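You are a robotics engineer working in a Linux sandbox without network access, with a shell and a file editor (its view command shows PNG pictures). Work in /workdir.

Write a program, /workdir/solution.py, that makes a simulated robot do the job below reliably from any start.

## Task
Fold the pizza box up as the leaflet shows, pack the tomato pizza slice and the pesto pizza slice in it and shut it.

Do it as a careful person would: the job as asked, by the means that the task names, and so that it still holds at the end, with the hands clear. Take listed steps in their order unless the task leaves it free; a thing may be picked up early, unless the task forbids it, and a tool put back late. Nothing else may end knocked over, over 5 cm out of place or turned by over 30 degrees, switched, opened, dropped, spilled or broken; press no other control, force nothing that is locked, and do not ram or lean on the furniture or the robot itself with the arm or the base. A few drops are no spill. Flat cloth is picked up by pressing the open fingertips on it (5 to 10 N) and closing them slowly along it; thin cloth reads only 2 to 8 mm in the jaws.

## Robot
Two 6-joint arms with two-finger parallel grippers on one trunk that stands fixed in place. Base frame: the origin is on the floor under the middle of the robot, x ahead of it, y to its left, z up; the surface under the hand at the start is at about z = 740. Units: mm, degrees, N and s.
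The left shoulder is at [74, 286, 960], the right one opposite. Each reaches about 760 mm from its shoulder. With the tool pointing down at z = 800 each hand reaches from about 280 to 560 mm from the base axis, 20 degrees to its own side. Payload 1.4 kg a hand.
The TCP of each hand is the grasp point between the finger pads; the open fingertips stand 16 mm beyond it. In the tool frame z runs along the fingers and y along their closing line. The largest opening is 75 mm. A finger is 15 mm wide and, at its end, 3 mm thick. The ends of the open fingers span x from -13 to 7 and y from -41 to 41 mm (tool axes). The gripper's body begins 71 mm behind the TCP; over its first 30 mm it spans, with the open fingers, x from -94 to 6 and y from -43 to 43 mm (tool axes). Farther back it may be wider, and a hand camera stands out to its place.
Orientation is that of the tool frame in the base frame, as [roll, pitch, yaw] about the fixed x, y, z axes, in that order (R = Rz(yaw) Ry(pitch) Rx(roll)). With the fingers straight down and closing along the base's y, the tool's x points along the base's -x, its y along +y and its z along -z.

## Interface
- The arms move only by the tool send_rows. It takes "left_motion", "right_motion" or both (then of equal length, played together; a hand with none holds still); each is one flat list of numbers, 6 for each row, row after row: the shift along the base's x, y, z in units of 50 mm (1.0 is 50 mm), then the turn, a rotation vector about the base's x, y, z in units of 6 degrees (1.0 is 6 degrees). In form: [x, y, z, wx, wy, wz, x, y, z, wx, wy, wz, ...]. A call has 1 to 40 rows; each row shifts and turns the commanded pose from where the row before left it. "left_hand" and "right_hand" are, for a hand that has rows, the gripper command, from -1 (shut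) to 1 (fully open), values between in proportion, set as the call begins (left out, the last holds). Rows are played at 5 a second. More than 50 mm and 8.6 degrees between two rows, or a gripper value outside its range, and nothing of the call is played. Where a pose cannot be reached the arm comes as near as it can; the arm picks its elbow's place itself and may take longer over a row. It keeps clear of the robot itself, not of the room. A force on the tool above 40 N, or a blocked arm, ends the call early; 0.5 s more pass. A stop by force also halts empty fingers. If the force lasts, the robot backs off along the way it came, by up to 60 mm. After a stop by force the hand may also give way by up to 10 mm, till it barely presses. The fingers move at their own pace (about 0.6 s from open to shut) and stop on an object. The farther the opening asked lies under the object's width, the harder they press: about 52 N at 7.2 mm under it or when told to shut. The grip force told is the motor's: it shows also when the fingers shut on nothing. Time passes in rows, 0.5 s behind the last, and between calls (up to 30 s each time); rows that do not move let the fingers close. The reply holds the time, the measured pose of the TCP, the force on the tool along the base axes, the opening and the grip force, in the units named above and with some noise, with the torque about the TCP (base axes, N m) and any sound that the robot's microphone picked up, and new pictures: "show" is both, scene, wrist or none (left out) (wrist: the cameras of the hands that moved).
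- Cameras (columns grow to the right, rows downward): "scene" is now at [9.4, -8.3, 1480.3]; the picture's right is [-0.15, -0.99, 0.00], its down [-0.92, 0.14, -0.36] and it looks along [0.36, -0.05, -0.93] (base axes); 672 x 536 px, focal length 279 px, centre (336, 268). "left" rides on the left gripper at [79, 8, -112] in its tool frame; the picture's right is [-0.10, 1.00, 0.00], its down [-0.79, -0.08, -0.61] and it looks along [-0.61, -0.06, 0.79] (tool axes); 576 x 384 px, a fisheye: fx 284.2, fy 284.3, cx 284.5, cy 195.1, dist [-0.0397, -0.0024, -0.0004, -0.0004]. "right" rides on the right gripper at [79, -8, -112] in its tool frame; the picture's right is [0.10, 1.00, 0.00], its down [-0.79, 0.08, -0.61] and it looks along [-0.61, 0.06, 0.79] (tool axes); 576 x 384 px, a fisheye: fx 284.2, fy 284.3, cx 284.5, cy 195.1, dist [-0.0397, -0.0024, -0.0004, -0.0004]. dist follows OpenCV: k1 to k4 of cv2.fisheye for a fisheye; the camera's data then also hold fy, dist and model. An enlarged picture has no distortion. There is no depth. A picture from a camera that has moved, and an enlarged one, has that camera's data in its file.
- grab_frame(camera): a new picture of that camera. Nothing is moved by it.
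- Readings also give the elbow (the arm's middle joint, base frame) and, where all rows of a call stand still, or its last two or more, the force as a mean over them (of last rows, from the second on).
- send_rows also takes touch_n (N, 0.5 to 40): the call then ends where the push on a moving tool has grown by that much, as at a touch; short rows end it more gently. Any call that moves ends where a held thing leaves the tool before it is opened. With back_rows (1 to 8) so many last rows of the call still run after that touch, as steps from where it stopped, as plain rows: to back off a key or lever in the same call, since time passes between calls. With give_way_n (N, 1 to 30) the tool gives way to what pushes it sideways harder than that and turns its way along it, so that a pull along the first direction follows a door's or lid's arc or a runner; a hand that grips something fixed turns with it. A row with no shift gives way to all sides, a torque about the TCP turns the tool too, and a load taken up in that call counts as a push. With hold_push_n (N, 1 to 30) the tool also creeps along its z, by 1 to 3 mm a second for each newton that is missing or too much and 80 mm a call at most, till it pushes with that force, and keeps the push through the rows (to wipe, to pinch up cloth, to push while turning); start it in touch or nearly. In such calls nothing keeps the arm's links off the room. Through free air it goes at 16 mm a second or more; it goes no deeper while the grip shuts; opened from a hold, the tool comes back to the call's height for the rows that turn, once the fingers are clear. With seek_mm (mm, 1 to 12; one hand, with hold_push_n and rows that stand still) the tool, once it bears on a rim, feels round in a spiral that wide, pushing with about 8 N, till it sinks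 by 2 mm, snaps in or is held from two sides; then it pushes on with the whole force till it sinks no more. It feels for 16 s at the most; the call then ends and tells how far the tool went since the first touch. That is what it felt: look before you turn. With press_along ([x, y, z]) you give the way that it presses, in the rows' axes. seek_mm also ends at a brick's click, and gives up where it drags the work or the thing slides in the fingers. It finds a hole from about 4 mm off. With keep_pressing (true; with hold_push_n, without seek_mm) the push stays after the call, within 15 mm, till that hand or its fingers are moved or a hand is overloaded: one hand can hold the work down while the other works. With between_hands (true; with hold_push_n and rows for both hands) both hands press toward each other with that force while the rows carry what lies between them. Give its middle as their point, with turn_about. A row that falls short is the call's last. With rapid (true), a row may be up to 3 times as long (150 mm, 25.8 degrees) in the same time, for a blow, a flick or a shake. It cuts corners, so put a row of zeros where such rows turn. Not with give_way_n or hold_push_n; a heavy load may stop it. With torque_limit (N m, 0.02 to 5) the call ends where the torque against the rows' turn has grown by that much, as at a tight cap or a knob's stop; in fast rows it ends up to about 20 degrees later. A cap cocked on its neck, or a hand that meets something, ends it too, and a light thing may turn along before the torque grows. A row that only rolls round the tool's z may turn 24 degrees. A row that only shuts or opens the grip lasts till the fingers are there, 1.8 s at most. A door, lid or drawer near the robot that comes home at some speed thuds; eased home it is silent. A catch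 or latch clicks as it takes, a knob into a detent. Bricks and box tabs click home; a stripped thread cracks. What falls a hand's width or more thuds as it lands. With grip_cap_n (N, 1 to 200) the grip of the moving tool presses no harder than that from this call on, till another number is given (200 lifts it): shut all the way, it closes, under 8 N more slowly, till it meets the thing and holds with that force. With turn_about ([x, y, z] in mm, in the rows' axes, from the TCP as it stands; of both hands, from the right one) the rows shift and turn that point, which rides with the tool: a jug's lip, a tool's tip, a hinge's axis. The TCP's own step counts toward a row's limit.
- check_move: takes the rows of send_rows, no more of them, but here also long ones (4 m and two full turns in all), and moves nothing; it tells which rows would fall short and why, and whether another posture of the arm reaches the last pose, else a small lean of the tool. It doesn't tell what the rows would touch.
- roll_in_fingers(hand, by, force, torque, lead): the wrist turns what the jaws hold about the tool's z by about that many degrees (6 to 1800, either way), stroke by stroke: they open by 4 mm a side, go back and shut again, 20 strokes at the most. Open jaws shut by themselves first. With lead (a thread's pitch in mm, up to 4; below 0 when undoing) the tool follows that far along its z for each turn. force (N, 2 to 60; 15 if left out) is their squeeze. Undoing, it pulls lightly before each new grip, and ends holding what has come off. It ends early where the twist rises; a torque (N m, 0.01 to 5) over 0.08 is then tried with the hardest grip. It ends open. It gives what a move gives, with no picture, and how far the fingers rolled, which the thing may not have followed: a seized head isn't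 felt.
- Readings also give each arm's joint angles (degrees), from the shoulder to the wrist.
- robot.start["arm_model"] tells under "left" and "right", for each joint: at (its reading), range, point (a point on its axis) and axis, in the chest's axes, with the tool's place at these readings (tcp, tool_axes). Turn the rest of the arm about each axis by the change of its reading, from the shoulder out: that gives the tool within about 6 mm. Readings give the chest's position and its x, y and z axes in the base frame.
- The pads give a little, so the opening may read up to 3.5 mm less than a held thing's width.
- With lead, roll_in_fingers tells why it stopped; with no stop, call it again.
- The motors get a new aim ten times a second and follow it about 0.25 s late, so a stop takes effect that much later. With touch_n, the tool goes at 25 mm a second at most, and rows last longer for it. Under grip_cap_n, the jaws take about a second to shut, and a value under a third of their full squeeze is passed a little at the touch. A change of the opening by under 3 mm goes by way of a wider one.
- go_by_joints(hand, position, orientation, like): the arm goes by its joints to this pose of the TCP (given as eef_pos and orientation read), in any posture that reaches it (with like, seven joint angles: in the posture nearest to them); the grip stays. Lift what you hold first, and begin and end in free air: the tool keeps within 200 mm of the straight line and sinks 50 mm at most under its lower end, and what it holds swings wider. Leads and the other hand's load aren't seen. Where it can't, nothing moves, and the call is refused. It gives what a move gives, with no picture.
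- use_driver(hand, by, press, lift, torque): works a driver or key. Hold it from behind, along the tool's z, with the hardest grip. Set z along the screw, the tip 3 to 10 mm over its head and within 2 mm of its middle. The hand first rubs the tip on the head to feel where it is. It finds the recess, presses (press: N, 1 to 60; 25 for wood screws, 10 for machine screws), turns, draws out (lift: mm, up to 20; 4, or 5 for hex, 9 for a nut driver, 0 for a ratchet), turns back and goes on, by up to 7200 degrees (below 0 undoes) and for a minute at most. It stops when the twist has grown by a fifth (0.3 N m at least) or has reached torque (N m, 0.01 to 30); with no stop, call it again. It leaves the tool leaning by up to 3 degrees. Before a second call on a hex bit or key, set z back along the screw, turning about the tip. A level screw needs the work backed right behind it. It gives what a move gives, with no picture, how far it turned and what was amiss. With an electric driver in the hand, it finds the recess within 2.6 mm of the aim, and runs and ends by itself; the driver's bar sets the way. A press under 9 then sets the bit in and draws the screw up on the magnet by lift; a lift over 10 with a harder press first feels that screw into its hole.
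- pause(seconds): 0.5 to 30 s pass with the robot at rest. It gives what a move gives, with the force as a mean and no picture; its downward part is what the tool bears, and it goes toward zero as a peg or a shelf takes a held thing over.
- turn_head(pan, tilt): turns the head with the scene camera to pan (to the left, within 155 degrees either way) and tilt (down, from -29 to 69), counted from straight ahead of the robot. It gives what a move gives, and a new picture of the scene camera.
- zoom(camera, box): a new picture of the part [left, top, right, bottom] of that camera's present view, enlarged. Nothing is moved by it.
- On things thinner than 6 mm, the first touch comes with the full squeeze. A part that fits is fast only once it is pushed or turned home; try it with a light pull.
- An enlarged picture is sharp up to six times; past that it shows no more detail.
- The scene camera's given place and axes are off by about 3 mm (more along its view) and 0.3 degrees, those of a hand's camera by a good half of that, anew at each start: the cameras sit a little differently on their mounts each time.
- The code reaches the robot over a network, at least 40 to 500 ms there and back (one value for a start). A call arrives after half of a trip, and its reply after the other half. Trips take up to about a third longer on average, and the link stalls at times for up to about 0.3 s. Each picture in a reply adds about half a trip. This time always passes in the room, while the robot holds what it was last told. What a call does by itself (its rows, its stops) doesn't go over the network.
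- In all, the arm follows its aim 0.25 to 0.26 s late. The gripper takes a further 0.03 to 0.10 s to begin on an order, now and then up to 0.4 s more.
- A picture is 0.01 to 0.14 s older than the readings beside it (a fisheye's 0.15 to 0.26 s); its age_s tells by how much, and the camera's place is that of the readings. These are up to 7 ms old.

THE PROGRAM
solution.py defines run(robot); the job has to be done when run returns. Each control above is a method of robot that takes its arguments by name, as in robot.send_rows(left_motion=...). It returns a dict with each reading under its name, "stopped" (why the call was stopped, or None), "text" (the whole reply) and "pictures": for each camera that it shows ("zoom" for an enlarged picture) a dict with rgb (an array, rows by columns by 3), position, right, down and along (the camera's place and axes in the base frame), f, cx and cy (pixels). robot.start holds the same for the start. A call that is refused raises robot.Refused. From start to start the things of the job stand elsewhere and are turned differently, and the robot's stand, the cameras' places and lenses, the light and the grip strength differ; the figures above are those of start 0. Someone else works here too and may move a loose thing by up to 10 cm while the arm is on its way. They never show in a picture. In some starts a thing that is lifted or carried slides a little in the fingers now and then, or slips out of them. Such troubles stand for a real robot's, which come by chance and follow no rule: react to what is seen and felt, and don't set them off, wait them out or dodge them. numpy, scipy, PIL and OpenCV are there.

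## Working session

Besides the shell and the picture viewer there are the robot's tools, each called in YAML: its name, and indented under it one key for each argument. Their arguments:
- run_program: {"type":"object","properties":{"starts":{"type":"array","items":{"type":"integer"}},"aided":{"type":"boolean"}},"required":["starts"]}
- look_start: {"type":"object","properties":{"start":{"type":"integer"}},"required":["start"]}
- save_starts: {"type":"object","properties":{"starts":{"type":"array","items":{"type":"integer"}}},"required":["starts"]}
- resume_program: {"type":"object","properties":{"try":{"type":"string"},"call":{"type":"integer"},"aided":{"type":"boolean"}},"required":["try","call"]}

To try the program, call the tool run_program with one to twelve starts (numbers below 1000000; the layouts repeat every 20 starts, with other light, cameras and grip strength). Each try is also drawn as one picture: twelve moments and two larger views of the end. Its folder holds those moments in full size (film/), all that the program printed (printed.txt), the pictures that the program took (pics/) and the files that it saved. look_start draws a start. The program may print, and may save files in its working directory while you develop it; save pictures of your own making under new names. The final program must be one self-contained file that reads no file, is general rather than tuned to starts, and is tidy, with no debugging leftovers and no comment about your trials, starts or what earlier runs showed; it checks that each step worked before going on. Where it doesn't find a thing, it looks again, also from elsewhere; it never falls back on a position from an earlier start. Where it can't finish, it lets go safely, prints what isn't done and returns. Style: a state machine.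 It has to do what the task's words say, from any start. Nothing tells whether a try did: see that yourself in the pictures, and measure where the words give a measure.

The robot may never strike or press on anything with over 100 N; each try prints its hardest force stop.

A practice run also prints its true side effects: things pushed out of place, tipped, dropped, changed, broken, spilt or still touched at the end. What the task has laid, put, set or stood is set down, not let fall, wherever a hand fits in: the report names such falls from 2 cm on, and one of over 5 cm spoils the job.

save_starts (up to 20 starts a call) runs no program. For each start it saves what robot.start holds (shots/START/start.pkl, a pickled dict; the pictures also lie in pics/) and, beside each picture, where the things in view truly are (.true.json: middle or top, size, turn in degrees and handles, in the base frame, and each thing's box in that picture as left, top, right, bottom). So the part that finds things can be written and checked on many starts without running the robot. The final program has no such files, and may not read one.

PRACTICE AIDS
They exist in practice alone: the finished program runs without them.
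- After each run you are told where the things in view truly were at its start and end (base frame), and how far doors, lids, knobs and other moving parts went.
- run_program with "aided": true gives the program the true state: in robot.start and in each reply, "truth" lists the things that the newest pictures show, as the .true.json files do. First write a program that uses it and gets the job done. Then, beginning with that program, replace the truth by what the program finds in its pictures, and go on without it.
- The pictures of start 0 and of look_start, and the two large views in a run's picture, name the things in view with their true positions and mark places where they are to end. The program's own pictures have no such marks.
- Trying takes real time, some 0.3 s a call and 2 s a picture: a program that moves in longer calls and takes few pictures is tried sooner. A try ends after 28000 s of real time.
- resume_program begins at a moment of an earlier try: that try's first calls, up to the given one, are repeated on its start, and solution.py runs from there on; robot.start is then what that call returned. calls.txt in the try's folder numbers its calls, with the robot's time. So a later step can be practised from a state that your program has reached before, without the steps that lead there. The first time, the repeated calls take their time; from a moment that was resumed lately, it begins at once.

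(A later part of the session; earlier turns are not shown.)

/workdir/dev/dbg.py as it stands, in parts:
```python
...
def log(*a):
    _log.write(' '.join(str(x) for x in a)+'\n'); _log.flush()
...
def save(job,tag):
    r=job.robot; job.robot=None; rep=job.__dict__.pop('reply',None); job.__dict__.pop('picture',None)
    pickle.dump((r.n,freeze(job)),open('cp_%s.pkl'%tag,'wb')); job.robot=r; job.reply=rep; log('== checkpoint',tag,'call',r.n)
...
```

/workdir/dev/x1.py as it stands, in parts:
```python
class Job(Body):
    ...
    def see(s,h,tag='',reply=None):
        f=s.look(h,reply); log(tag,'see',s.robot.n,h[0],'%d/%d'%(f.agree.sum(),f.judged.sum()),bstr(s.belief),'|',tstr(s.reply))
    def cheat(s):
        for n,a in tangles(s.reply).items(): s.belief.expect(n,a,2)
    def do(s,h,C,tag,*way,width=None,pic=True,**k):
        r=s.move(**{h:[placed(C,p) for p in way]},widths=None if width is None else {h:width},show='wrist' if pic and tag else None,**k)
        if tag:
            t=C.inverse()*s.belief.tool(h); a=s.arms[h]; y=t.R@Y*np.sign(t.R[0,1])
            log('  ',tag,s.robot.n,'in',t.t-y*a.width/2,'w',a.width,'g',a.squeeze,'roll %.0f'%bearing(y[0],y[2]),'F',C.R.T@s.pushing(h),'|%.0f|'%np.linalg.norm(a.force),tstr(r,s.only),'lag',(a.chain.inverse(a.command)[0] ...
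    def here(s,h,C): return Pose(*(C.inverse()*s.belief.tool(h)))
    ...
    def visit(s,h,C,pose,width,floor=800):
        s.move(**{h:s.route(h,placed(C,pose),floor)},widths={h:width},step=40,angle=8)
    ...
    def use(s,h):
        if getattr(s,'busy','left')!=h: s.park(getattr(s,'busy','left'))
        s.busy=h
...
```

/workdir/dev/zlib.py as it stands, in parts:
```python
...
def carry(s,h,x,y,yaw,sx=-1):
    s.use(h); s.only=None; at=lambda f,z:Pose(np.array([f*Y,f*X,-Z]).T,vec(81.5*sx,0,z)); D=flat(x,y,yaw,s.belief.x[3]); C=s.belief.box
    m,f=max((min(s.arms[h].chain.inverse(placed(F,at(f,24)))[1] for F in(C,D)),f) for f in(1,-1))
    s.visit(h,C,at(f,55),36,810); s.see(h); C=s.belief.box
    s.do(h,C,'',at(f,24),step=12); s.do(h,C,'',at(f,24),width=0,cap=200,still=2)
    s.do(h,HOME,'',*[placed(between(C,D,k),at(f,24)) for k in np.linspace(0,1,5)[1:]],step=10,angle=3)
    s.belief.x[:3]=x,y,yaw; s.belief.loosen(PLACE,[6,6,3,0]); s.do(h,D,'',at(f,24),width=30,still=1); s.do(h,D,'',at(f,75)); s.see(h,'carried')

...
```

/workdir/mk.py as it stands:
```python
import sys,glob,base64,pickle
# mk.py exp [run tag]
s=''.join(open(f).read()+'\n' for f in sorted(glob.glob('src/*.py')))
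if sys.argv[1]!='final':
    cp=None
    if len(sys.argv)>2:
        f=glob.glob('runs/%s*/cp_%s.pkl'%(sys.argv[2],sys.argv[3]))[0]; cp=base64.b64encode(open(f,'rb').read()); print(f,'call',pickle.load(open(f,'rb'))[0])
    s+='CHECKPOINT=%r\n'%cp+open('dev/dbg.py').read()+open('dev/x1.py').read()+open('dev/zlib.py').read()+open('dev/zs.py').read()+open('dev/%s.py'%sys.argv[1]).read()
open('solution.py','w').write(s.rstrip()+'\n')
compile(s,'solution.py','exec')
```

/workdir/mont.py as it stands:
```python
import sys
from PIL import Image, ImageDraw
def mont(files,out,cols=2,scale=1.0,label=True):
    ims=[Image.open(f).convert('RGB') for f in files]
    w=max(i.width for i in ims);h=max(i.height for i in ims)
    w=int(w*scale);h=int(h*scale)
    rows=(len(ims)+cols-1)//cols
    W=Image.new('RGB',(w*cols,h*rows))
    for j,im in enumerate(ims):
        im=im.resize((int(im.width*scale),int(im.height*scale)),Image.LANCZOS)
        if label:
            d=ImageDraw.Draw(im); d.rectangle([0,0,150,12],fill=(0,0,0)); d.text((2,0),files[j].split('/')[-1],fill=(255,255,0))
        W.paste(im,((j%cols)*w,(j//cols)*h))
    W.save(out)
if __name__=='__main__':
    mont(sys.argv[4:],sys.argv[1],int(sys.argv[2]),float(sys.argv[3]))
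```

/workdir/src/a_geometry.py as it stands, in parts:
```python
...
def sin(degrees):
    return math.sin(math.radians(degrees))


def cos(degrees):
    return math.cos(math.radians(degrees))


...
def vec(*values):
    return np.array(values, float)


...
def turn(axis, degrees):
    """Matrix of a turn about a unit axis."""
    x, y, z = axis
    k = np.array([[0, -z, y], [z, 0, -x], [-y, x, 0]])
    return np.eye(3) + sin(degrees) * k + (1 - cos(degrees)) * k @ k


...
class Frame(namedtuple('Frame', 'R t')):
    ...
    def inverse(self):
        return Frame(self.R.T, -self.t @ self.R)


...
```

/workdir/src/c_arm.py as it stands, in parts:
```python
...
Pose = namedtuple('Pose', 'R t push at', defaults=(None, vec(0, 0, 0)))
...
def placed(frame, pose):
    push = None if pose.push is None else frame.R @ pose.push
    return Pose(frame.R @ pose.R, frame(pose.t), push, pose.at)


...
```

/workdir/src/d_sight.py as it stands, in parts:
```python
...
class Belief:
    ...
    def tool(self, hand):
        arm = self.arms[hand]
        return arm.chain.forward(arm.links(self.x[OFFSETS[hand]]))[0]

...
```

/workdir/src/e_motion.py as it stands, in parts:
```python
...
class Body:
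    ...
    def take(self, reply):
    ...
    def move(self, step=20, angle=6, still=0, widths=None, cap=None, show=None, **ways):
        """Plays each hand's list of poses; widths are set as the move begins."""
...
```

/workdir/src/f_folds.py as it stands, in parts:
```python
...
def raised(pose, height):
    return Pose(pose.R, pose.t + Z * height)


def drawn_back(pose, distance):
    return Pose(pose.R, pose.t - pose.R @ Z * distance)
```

View /workdir/runs/058_start6/film/11.png

```text
The path /workdir/runs/058_start6/film/11.png does not exist. Please provide a valid path.
```

```bash
cd /workdir; cat > dev/z8.py <<'EOF'
def down(yaw,lean=0):
    return turn(-X,lean)@turn(Z,yaw)@np.diag([-1.,1,-1])
def best(j,h,make,options):
    m=[(min(j.arms[h].chain.inverse(placed(j.belief.box,p))[1] for p in make(o)),o) for o in options]; log('  options',[(round(a),o) for a,o in m]); return max(m)[1]
def lidpt(b,l,s,depth):
    return vec(0,86.6+37.1*cos(b)+s*cos(b+l)-depth*sin(b+l),1.5+37.1*sin(b)+s*sin(b+l)+depth*cos(b+l))
def home(j):
    h='right'; j.use(h); j.only=['top','inner','front']; P=lambda o,z,n=None:Pose(down(o),vec(0,-81,z),None if n is None else -Z*n)
    o=best(j,h,lambda o:[P(o,40)],(90,-90)); j.visit(h,j.belief.box,P(o,60),66,810); j.see(h); C=j.belief.box
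    j.do(h,C,'touch',P(o,41),step=4)
    for n in (10,18,25,29): j.do(h,C,'press',P(o,40,n),step=3)
    j.take(j.robot.pause(seconds=5)); j.do(h,C,'ease',P(o,41,0),step=6); j.do(h,C,'up',P(o,70),step=8)
def lift(j):
    h='right'; j.only=['back','lid','wing']; P=lambda o,z,n=None:Pose(down(o,-25),vec(35,35,z+5.5),None if n is None else -Z*n)
    o=best(j,h,lambda o:[P(o,0)],(90,-90)); j.visit(h,j.belief.box,P(o,55),0,810); j.see(h); C=j.belief.box
    j.do(h,C,'',P(o,-1),step=10); j.do(h,C,'hold',P(o,0,16),step=6)
    h='left'
    def W(o,b,l,depth=14): return Pose(down(o,20-(b+l)*.55),lidpt(b,l,122,depth)+X*-75.5)
    for o in (90,-90): log(o,down(o)@X,[round(j.arms[h].chain.inverse(placed(C,W(o,b,10)))[1]) for b in (0,30,60,95)])
    o=90 if (down(90)@X)[1]>0 else -90
    j.visit(h,C,W(o,0,0,55),30,800); j.see(h); C=j.belief.box
    j.do(h,C,'',W(o,0,0),step=10); j.do(h,C,'pinch',W(o,0,0),width=0,cap=200,still=2); j.do(h,C,'',W(o,0,0),cap=12)
    for b0,b1 in((0,20),(20,50),(50,80),(80,95)):
        j.do(h,C,'raise %d'%b1,*[W(o,b,min(10,b*.6)) for b in np.linspace(b0,b1,5)[1:]],step=12,angle=4)
    j.do(h,C,'more',W(o,95,20),step=8); j.take(j.robot.pause(seconds=15))
    j.do(h,C,'back',*[W(o,b,l) for b,l in((88,10),(75,6),(62,3),(52,2))],step=12,angle=4)
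    p=j.here(h,C); j.do(h,C,'',p,width=30,cap=200); j.do(h,C,'clear',drawn_back(p,50)); j.cheat(); j.see(h)
    p=j.belief.tool('right'); j.move(right=[raised(p,4),raised(p,70)],step=12); j.see('right')
def main(j):
    carry(j,'left',345,100,0,1); home(j); save(j,'home'); lift(j)
EOF
python3 mk.py z8 058 end
```

```text
runs/058_start6/cp_end.pkl call 456
```

resume_program:
  try: "058_start6"
  call: 456
  aided: true

```text
start 6: the program ran to its end; ended at 1372 s after 31 calls; force stops 0; side effects: pizza is still touched; pizza left dust is still touched; picture: runs/059_start6/film.png
truly, at the start (base frame, mm): pizza box middle [356.0, 120.0, 741.0], turned 1.0 degrees; tomato pizza slice middle [458.0, -245.0, 763.0], turned -113.0 degrees; pizza box inside top [356.0, 122.0, 743.0], turned 1.0 degrees; pesto pizza slice middle [547.0, -290.0, 763.0], turned -120.0 degrees; pizza box lid flap middle [352.0, 421.0, 741.0], turned to 0.0 degrees (shut 90.0, open 0.0); pizza box lid middle [353.0, 326.0, 741.0], turned to 0.0 degrees (shut 90.0, open 0.0); pizza box right lid wing middle [444.0, 330.0, 741.0], turned to 0.0 degrees (shut 90.0, open 0.0); pizza box left lid wing middle [262.0, 327.0, 741.0], turned to 0.0 degrees (shut 90.0, open 0.0); slim beaker middle [400.0, -790.0, 796.0], turned -90.0 degrees; pizza box back wall middle [354.0, 226.0, 741.0], turned to -0.0 degrees (shut 90.0, open 0.0); pizza box right back ear middle [454.0, 226.0, 741.0], turned to 0.0 degrees (shut 90.0, open 0.0); beaker ring middle [256.0, -839.0, 748.0], turned -82.0 degrees; pizza box left back ear middle [255.0, 223.0, 741.0], turned to 0.0 degrees (shut 90.0, open 0.0); spacer tube middle [430.0, -900.0, 790.0], turned -90.0 degrees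; leaflet middle [656.0, 231.0, 873.0], turned -80.0 degrees; serving board middle [502.0, -267.0, 746.0], turned -116.0 degrees
truly, at the end (base frame, mm): pizza box middle [348.0, 101.0, 743.0], turned 1.0 degrees; tomato pizza slice middle [458.0, -245.0, 763.0], turned -113.0 degrees; pizza box inside top [348.0, 102.0, 744.0], turned 1.0 degrees; pesto pizza slice middle [547.0, -290.0, 763.0], turned -120.0 degrees; pizza box left lid wing middle [272.0, 232.0, 858.0], turned to 90.0 degrees (shut 90.0, open 0.0); pizza box right side middle [430.0, 101.0, 760.0], turned to 89.1 degrees (shut 90.0, open 0.0); pizza box right back ear middle [408.0, 185.0, 760.0], turned to 88.3 degrees (shut 90.0, open 0.0); pizza box back wall middle [348.0, 197.0, 759.0], turned to 59.6 degrees (shut 90.0, open 0.0); pizza box lid flap middle [350.0, 274.0, 932.0], turned to 57.8 degrees (shut 90.0, open 0.0); pizza box lid middle [349.0, 244.0, 847.0], turned to 2.9 degrees (shut 90.0, open 0.0); pizza box right front ear middle [409.0, 18.0, 761.0], turned to 89.4 degrees (shut 90.0, open 0.0); pizza box inner wall middle [350.0, 21.0, 762.0], turned to 89.5 degrees (shut 90.0, open 0.0); pizza box left back ear middle [287.0, 184.0, 763.0], turned to 87.7 degrees (shut 90.0, open 0.0); pizza box wall top middle [350.0, 17.0, 780.0], turned to 89.4 degrees (shut 90.0, open 0.0); pizza box front wall middle [350.0, 14.0, 762.0], turned to 89.2 degrees (shut 90.0, open 0.0); pizza box left side middle [267.0, 100.0, 763.0], turned to 88.8 degrees (shut 90.0, open 0.0)
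truly, parts that move: pizza box lid flap turns from 90 (shut) to 0 (open) degrees: 0 at the start, 0 to 102.4 on the way, 57.8 at the end; pizza box lid turns from 90 (shut) to 0 (open) degrees: 0 at the start, -0.2 to 5.6 on the way, 2.9 at the end; pizza box right lid wing turns from 90 (shut) to 0 (open) degrees: 0 at the start, 0 to 165.2 on the way, 98.5 at the end; pizza box left lid wing turns from 90 (shut) to 0 (open) degrees: 0 at the start, 0 to 160.2 on the way, 90 at the end; pizza box back wall turns from 90 (shut) to 0 (open) degrees: -0 at the start, -0.2 to 59.6 on the way, 59.6 at the end; pizza box right back ear turns from 90 (shut) to 0 (open) degrees: 0 at the start, 0 to 89 on the way, 88.3 at the end; pizza box left back ear turns from 90 (shut) to 0 (open) degrees: 0 at the start, 0 to 88.3 on the way, 87.7 at the end; pizza box wall top turns from 90 (shut) to 0 (open) degrees: 77.4 at the start, 77.4 to 89.4 on the way, 89.4 at the end
```

```bash
cd /workdir; sh L | sed 's/[fb]e[+-]=8[0-9] //g; s/[fb]e[+-]=9[01] //g; s/side[+-]=[89][0-9] //g; s/lag.*\] //' | cut -c1-170; ls runs/059*/film
```

```text
=== runs/059_start6
 see 458 l 140/142 B(291,33,-3.3) flap=58 front=91 inner=100 top=78 wing+=100 wing-=95 | T(289,35,1,-3,0) front=89 inner=100 top=78 wing+=98 wing-=95
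carried see 464 l 146/151 B(349,104,-0.3) flap=58 front=90 inner=100 top=79 wing+=100 wing-=95 | T(348,103,1,0,0) front=89 inner=100 top=79 wing+=98
  options [(24, 90), (-16, -90)]
 see 467 r 79/84 B(351,104,-0.7) flap=57 front=90 inner=100 top=78 wing+=100 wing-=95 | T(348,103,1,0,0) front=89 inner=100 top=79 wing+=98 wing-=95
   touch 468 in [-34.7 -82.4  39.6] w 65.7 g 0.1 roll 0 F [-0.4 -0.4  0.5] |3| T(348,103,1,0,0) front=89 inner=100 top=79 5mm
  NOTE 469 heard: click, click
   press 469 in [-34.6 -81.1  37.9] w 65.4 g 0.0 roll -0 F [-0.3 -0.3 -7.3] |10| T(348,103,1,0,0) front=89 inner=98 top=81 29mm
   press 470 in [-35.5 -82.2  35.2] w 65.4 g 0.1 roll -1 F [ -0.3  -0.3 -15.1] |18| T(348,103,1,0,0) front=90 inner=90 top=88 52mm
   press 471 in [-35.6 -82.2  33.9] w 65.4 g 0.0 roll -1 F [ -0.5  -0.3 -21.7] |24| T(348,103,1,0,0) front=90 inner=90 top=89 72mm
   press 472 in [-37.1 -83.4  32.8] w 65.4 g 0.1 roll -1 F [ -0.6  -0.3 -24.9] |28| T(348,103,1,0,0) front=90 inner=90 top=89 82mm
   ease 474 in [-34.2 -82.1  39.1] w 65.7 g 0.1 roll -0 F [-0.6 -0.1  2.7] |1| T(348,103,1,0,0) front=89 inner=90 top=89 3mm
   up 475 in [-33.4 -81.6  67.8] w 65.7 g 0.1 roll 0 F [-0.9 -0.1  4.7] |2| T(348,103,1,0,0) front=89 inner=90 top=89 7mm
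== checkpoint home call 475
  options [(16, 90), (-20, -90)]
 see 477 r 135/139 B(351,104,-0.7) flap=57 front=90 inner=100 top=78 wing+=99 wing-=96 | T(348,103,1,0,0) front=89 inner=90 top=89 wing+=98 wing-=95
   hold 479 in [32.7 27.2 -0.4] w 0.1 g 39.9 roll -1 F [ -0.5  -0.9 -13.8] |15| T(348,103,0,0,0) wing+=98 wing-=95 92mm
90 [-0. -1.  0.] [40, 39, 8, -25]
-90 [-0.  1.  0.] [14, 38, 23, 3]
 see 481 l 264/286 B(350,105,-0.7) flap=60 front=91 inner=100 top=79 wing+=98 wing-=96 | T(348,103,0,0,0) flap=58 front=89 inner=90 top=89 wing-=95
   pinch 483 in [-77.3 244.5  17.7] w 1.9 g 54.7 roll -1 F [ 1.1 -0.9 -8.9] |1| T(348,103,0,0,0) wing-=92 5mm
   raise 20 485 in [-78.1 218.   87.6] w 2.7 g 14.2 roll -1 F [ 0.8  1.  -0.5] |4| T(348,103,0,0,0) back=23 lid=6 wing-=91 5mm
   raise 50 486 in [-78.  160.  139.9] w 2.7 g 14.2 roll -2 F [ 0.6 -1.   3.4] |7| T(348,103,1,0,0) back=51 lid=6 wing-=91 3mm
  NOTE 487 left hand out of reach, approached as far as the arm can: row 3 (row 3: the arm would meet the other arm; short by 4.0 mm and 1.0 degrees)
  NOTE 487 the left forearm leant on something, up to 21 N
TROUBLE the arm fell short of a pose 487
== checkpoint fail call 487
00_939s.png
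01_989s.png
02_989s.png
03_1043s.png
04_1100s.png
05_1159s.png
06_1159s.png
07_1221s.png
08_1286s.png
09_1358s.png
10_1358s.png
11_1372s.png
```

```bash
cd /workdir; python3 mont.py /tmp/m.png 2 0.9 runs/059_start6/film/10_1358s.png runs/059_start6/film/11_1372s.png; ls runs/059_start6/pics | tail -4; tail -3 runs/059_start6/calls.txt | cut -c1-300
```

```text
542_left.json
542_left.png
543_left.json
543_left.png
485 1367.5 s send_rows
486 1369.9 s send_rows
487 1371.4 s send_rows
```

View /tmp/m.png

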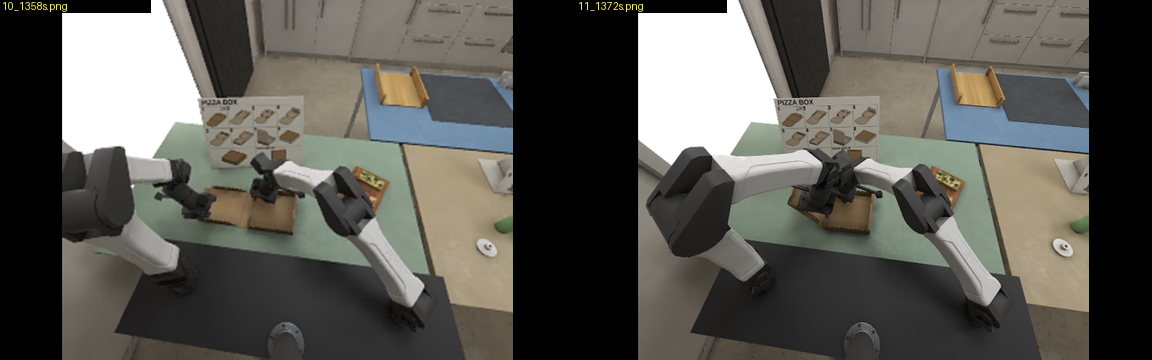

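```bash
cd /workdir && wc -l src/*.py dev/*.py mk.py && cat mk.py && cat src/a_geometry.py src/b_blank.py src/c_arm.py
```

```text
    85 src/a_geometry.py
   101 src/b_blank.py
   126 src/c_arm.py
   338 src/d_sight.py
   127 src/e_motion.py
    40 src/f_folds.py
    57 dev/dbg.py
    20 dev/e1.py
    49 dev/e2.py
    26 dev/e3.py
    20 dev/e4.py
    94 dev/lib0.py
    14 dev/map.py
    42 dev/model.py
     7 dev/off.py
    43 dev/t1.py
    16 dev/t2.py
    27 dev/t3.py
    45 dev/t4.py
    15 dev/t5.py
    20 dev/t6.py
    34 dev/t7.py
    17 dev/t8.py
     9 dev/t9.py
     8 dev/tf.py
   101 dev/track0.py
   121 dev/x1.py
    30 dev/y1.py
    23 dev/y2.py
    17 dev/y3.py
    44 dev/z1.py
     4 dev/z2.py
     6 dev/z3.py
     6 dev/z4.py
    16 dev/z5.py
     2 dev/z6.py
    32 dev/z7.py
    30 dev/z8.py
    69 dev/zlib.py
    40 dev/zs.py
    10 mk.py
  1931 total
import sys,glob,base64,pickle
# mk.py exp [run tag]
s=''.join(open(f).read()+'\n' for f in sorted(glob.glob('src/*.py')))
if sys.argv[1]!='final':
    cp=None
    if len(sys.argv)>2:
        f=glob.glob('runs/%s*/cp_%s.pkl'%(sys.argv[2],sys.argv[3]))[0]; cp=base64.b64encode(open(f,'rb').read()); print(f,'call',pickle.load(open(f,'rb'))[0])
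    s+='CHECKPOINT=%r\n'%cp+open('dev/dbg.py').read()+open('dev/x1.py').read()+open('dev/zlib.py').read()+open('dev/zs.py').read()+open('dev/%s.py'%sys.argv[1]).read()
open('solution.py','w').write(s.rstrip()+'\n')
compile(s,'solution.py','exec')
"""Folds a pizza box from its flat blank, packs two slices in it and shuts it.

Units are mm, degrees and N. The box frame has its origin on the table under the
middle of the box's floor, +y toward the lid and +z up.
"""
import cmath
import itertools
import math
import re
from collections import namedtuple

import cv2
import numpy as np
from scipy.spatial.transform import Rotation

# --------------------------------------------------------------------------- geometry

X, Y, Z = np.eye(3)
HANDS = ('left', 'right')


def sin(degrees):
    return math.sin(math.radians(degrees))


def cos(degrees):
    return math.cos(math.radians(degrees))


def bearing(x, y):
    return math.degrees(math.atan2(y, x))


def wrap(degrees):
    return (degrees + 180) % 360 - 180


def vec(*values):
    return np.array(values, float)


def unit(v):
    return v / (np.linalg.norm(v, axis=-1, keepdims=True) + 1e-12)


def turn(axis, degrees):
    """Matrix of a turn about a unit axis."""
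    x, y, z = axis
    k = np.array([[0, -z, y], [z, 0, -x], [-y, x, 0]])
    return np.eye(3) + sin(degrees) * k + (1 - cos(degrees)) * k @ k


def turn_vector(matrix):
    return np.degrees(Rotation.from_matrix(matrix).as_rotvec())


def turn_matrix(vector):
    return Rotation.from_rotvec(np.radians(vector)).as_matrix()


class Frame(namedtuple('Frame', 'R t')):
    """A rigid placement: maps local points to its parent's frame."""

    def __call__(self, points):
        return np.asarray(points, float) @ self.R.T + self.t

    def __mul__(self, other):
        return Frame(self.R @ other.R, self(other.t))

    def inverse(self):
        return Frame(self.R.T, -self.t @ self.R)


def flat(x, y, yaw, z=0.0):
    return Frame(turn(Z, yaw), vec(x, y, z))


def swing(point, axis, degrees):
    """A turn about the line through a point."""
    R = turn(axis, degrees)
    return Frame(R, point - R @ point)


HOME = flat(0, 0, 0)

# --------------------------------------------------------------------------- the blank

HALF = 1.5


def mirror(outline):
    return [(-x, y) for x, y in outline[::-1]]


def symmetric(outline):
    return outline + mirror(outline)


SIDE = [(81.5, -83.2), (118, -83.2), (118, 83.2), (81.5, 83.2)]
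FRONT_EAR = [(84, -83.2), (84, -129.3), (106.5, -129.3), (116.2, -110), (116.2, -83.2)]
BACK_EAR = [(84, 83.2), (116.2, 83.2), (116.2, 108), (106.5, 127.6), (84, 127.6)]
WING = [(77, 130), (82, 131), (88, 135), (95, 143.5), (106, 161.5), (106, 268.8), (77, 280)]
SLOT = [(26, -81.7), (26, -77), (62.5, -77), (62.5, -81.7)]

Panel = namedtuple('Panel', 'parent hinge axis outline')
PANELS = {
    'base': Panel(None, None, None, symmetric([(81.5, -86.6), (81.5, 86.6)])),
    'side+': Panel('base', vec(81.5, 0, 0), -Y, SIDE),
    'side-': Panel('base', vec(-81.5, 0, 0), Y, mirror(SIDE)),
    'front ear+': Panel('side+', vec(100, -83.2, 0), -X, FRONT_EAR),
    'front ear-': Panel('side-', vec(-100, -83.2, 0), -X, mirror(FRONT_EAR)),
    'back ear+': Panel('side+', vec(100, 83.2, 0), X, BACK_EAR),
    'back ear-': Panel('side-', vec(-100, 83.2, 0), X, mirror(BACK_EAR)),
    'front': Panel('base', vec(0, -86.6, 0), -X,
                   symmetric([(82.5, -123.7), (82.5, -91), (81, -86.6)])),
    'top': Panel('front', vec(0, -123.7, 0), -X, symmetric([(78, -130.5), (78, -123.7)])),
    'inner': Panel('top', vec(0, -130.5, 0), -X, symmetric(
        [(26, -164), (28, -167), (60, -167), (62, -164), (75, -164), (78, -130.5)])),
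    'back': Panel('base', vec(0, 86.6, 0), X, symmetric([(81, 86.6), (81, 123.7)])),
    'lid': Panel('back', vec(0, 123.7, 0), X, symmetric([(77, 123.7), (77, 286.9)])),
    'wing+': Panel('lid', vec(77, 210, 0), -Y, WING),
    'wing-': Panel('lid', vec(-77, 210, 0), Y, mirror(WING)),
    'flap': Panel('lid', vec(0, 286.9, 0), X, symmetric([(71.5, 286.9), (60.3, 315.5)])),
}
NAMES = list(PANELS)
CREASES = NAMES[1:]


def lineage(name):
    """The creases that carry a panel, its own first."""
    return [name] + lineage(PANELS[name].parent) if PANELS[name].parent else []


def panel_frames(angles):
    """Where each panel's part of the flat pattern lies in the box frame."""
    frames = {'base': flat(0, 0, 0, HALF)}
    for name, angle in zip(CREASES, angles):
        panel = PANELS[name]
        frames[name] = frames[panel.parent] * swing(panel.hinge, panel.axis, angle)
    return list(frames.values())


class Pattern:
    """The flat pattern as a lookup table, and points along all of its edges."""
    CORNER, SCALE, GAP = vec(-125, -175), 4, 4.0

    def __init__(self):
        shapes = [(k, p.outline) for k, p in enumerate(PANELS.values())]
        slots = [SLOT, mirror(SLOT)]
        self.table = np.full((500 * self.SCALE, 250 * self.SCALE), 255, np.uint8)
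        for label, outline in shapes + [(255, slot) for slot in slots]:
            pixels = np.round((np.array(outline) - self.CORNER) * self.SCALE)
            cv2.fillPoly(self.table, [pixels.astype(np.int32)], label)
        rows = []
        for label, outline in shapes + [(0, slot) for slot in slots]:
            for a, b in zip(np.array(outline, float), np.roll(outline, -1, 0)):
                length, along = np.linalg.norm(b - a), unit(b - a)
                count = int(length / self.GAP - 0.2)
                rows += [[label, *(a + along * (1 + (i + 0.5) / count * (length - 2))), 0, *along, 0]
                         for i in range(count)]
        rows = np.array(rows)
        self.owner, self.points, self.along = rows[:, 0].astype(int), rows[:, 1:4], rows[:, 4:7]
        self.outward = np.cross(self.along, Z)
        self.carries = np.array([[c in lineage(n) for c in CREASES] for n in NAMES])

    def label(self, xy):
        index = (xy - self.CORNER) * self.SCALE + 0.5
        index = np.clip(index, 0, vec(*self.table.shape[::-1]) - 1).astype(int)
        return self.table[index[..., 1], index[..., 0]]

    def cast(self, frames, eye, rays, skip=None, panels=None):
        """How far along each ray the first panel lies, and which it is (-1 for none)."""
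        reach, which = np.full(len(rays), np.inf), np.full(len(rays), -1)
        for k in range(len(frames)) if panels is None else panels:
            start, way = frames[k].inverse()(eye), rays @ frames[k].R
            for face in (-HALF, 0, HALF):
                s = (face - start[2]) / (way[:, 2] + 1e-9)
                hit = (self.label(start[:2] + s[:, None] * way[:, :2]) == k) & (s > 0) & (s < reach)
                if skip is not None:
                    hit &= skip != k
                reach[hit], which[hit] = s[hit], k
        return reach, which


PATTERN = Pattern()

# --------------------------------------------------------------------------- the arms

TIP = vec(0, 0, 16)
OPEN = 75.0
JOINTS = [0, 1, 3, 4, 5, 6]
STIFFNESS = vec(80, 80, 80, 10, 10, 10)
PLAY = vec(0.33, 0.15, 0.12, 0.1, 0.22, 0.5)
DRAG = vec(0.16, 0.35, 0.25, 0.15, 0.2, 0.2)
SAG = vec(0, 0.06, 0.25, 0.5, 0.5, 1.5)

Pose = namedtuple('Pose', 'R t push at', defaults=(None, vec(0, 0, 0)))
Pose.__doc__ = """Tool axes, the middle between the fingertips, and a push made at a tool point."""


def placed(frame, pose):
    push = None if pose.push is None else frame.R @ pose.push
    return Pose(frame.R @ pose.R, frame(pose.t), push, pose.at)


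class Chain:
    """Kinematics of one arm, from the base frame to the middle between the fingertips."""

    def __init__(self, model, chest):
        self.zero = np.array(model['at'])[JOINTS]
        self.limits = np.array(model['range'])[JOINTS]
        self.axes = unit(np.array(model['axis'])[JOINTS]) @ chest.R.T
        self.points = chest(np.array(model['point'])[JOINTS])
        u, _, v = np.linalg.svd(np.array(model['tool_axes']).T)
        self.tool = chest * Frame(u @ v, model['tcp'] + u @ v @ TIP)
        roll = self.axes[5]
        self.wrist = self.points[5] + roll * ((self.points[4] - self.points[5]) @ roll)
        self.wrist_in_tool = self.tool.inverse()(self.wrist)
        self.ahead = np.cross(self.axes[1], Z)
        self.upright = np.cross(self.axes[4], self.axes[1])

    def forward(self, q):
        """The tool's frame, and each joint's axis and a point on it."""
        frame, axes, points = HOME, [], []
        for axis, point, angle in zip(self.axes, self.points, q - self.zero):
            axes.append(frame.R @ axis)
            points.append(frame(point))
            frame = frame * swing(point, axis, angle)
        return frame * self.tool, np.array(axes), np.array(points)

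    def inverse(self, pose):
        """Joint angles for a pose, and their least margin to a limit (below 0: out of reach)."""
        def planar(v):
            return complex(v @ self.ahead, v[2])

        def angle(c):
            return math.degrees(cmath.phase(c))

        origin, pitch_axis, roll_axis = self.points[0], self.axes[1], self.axes[5]
        wrist = pose.t + pose.R @ self.wrist_in_tool - origin
        pan = wrap(bearing(*self.ahead[:2]) - bearing(*wrist[:2]))
        back = turn(Z, pan)
        R = back @ pose.R @ self.tool.R.T
        spindle = R @ roll_axis
        sway = math.degrees(math.asin(roll_axis @ pitch_axis)
                            - math.asin(max(-1, min(1, spindle @ pitch_axis))))
        pitch = angle(planar(self.upright) / (planar(spindle) + 1e-9))
        rest = (turn(pitch_axis, pitch) @ turn(self.axes[4], sway)).T @ R @ self.axes[4]
        roll = bearing(rest @ self.axes[4], rest @ np.cross(roll_axis, self.axes[4]))
        shoulder, elbow, fore, centre = (planar(p - origin) for p in (*self.points[1:4], self.wrist))
        goal = planar(back @ wrist) - (centre - fore) * cmath.rect(1, -math.radians(pitch)) - shoulder
        upper, lower = elbow - shoulder, fore - elbow
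        bend = (abs(goal) ** 2 - abs(upper) ** 2 - abs(lower) ** 2) / (2 * abs(upper) * abs(lower))
        flex = math.degrees(math.acos(max(-1, min(1, bend)))) + angle(lower / upper)
        lift = angle((upper + lower * cmath.rect(1, -math.radians(flex))) / goal)
        middle = self.limits.mean(1)
        change = vec(-pan * self.axes[0, 2], lift, flex, pitch - lift - flex, sway, roll)
        q = middle + wrap(self.zero + change - middle)
        margins = np.minimum(q - self.limits[:, 0], self.limits[:, 1] - q)
        return q, min(margins.min(), (0.95 - bend) * 60)

    def nearest(self, pose):
        """A pose at the same place, turned as little as the joints' limits demand."""
        for _ in range(8):
            q, margin = self.inverse(pose)
            if margin > 2:
                break
            pose = Pose(self.forward(np.clip(q, self.limits[:, 0] + 5, self.limits[:, 1] - 5))[0].R, pose.t)
        return pose

    def torques(self, q, force, at):
        tool, axes, points = self.forward(q)
        return np.cross(axes, tool(at) - points) @ force / 1000

    def sag(self, q):
        """How far the links hang below what the motors read."""
        tool, axes, points = self.forward(q)
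        weights = (((points[1] + points[2]) / 2, 15, 1), ((points[2] + points[3]) / 2, 10, 2),
                   (points[4], 4, 3), (tool((-20, 0, -126)), 9, 5))
        load = sum(-np.cross(axes, centre - points)[:, 2] * weight * (np.arange(6) <= link)
                   for centre, weight, link in weights)
        return SAG * load / 1000


class Arm:
    """What is known of one arm: its readings, its last command and the slack in its joints."""

    def __init__(self, name, start):
        self.name = name
        self.chain = Chain(start['arm_model'][name], Frame(np.eye(3), vec(0, 0, start['chest position'][2])))
        self.q = np.array(start[name + '_joint angles'])[JOINTS]
        self.slack = np.zeros(6)
        self.lens_shift = np.zeros(3)
        self.read(start)
        self.command = self.reading

    def read(self, reply):
        R = Rotation.from_euler('xyz', reply[self.name + '_orientation'], degrees=True).as_matrix()
        self.reading = Frame(R, reply[self.name + '_eef_pos'] + R @ TIP)
        self.width = reply[self.name + '_grip_width']
        self.squeeze = reply[self.name + '_grasp_force']
        self.force = np.array(reply[self.name + '_wrist_force'])
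        self.follow(self.chain.inverse(self.reading)[0])

    def follow(self, q):
        """The links trail the motors within the joints' play."""
        self.slack = np.clip(self.slack - (q - self.q), -PLAY, PLAY)
        self.q = q

    def links(self, offsets):
        return self.q + self.slack + self.chain.sag(self.q) + offsets
```

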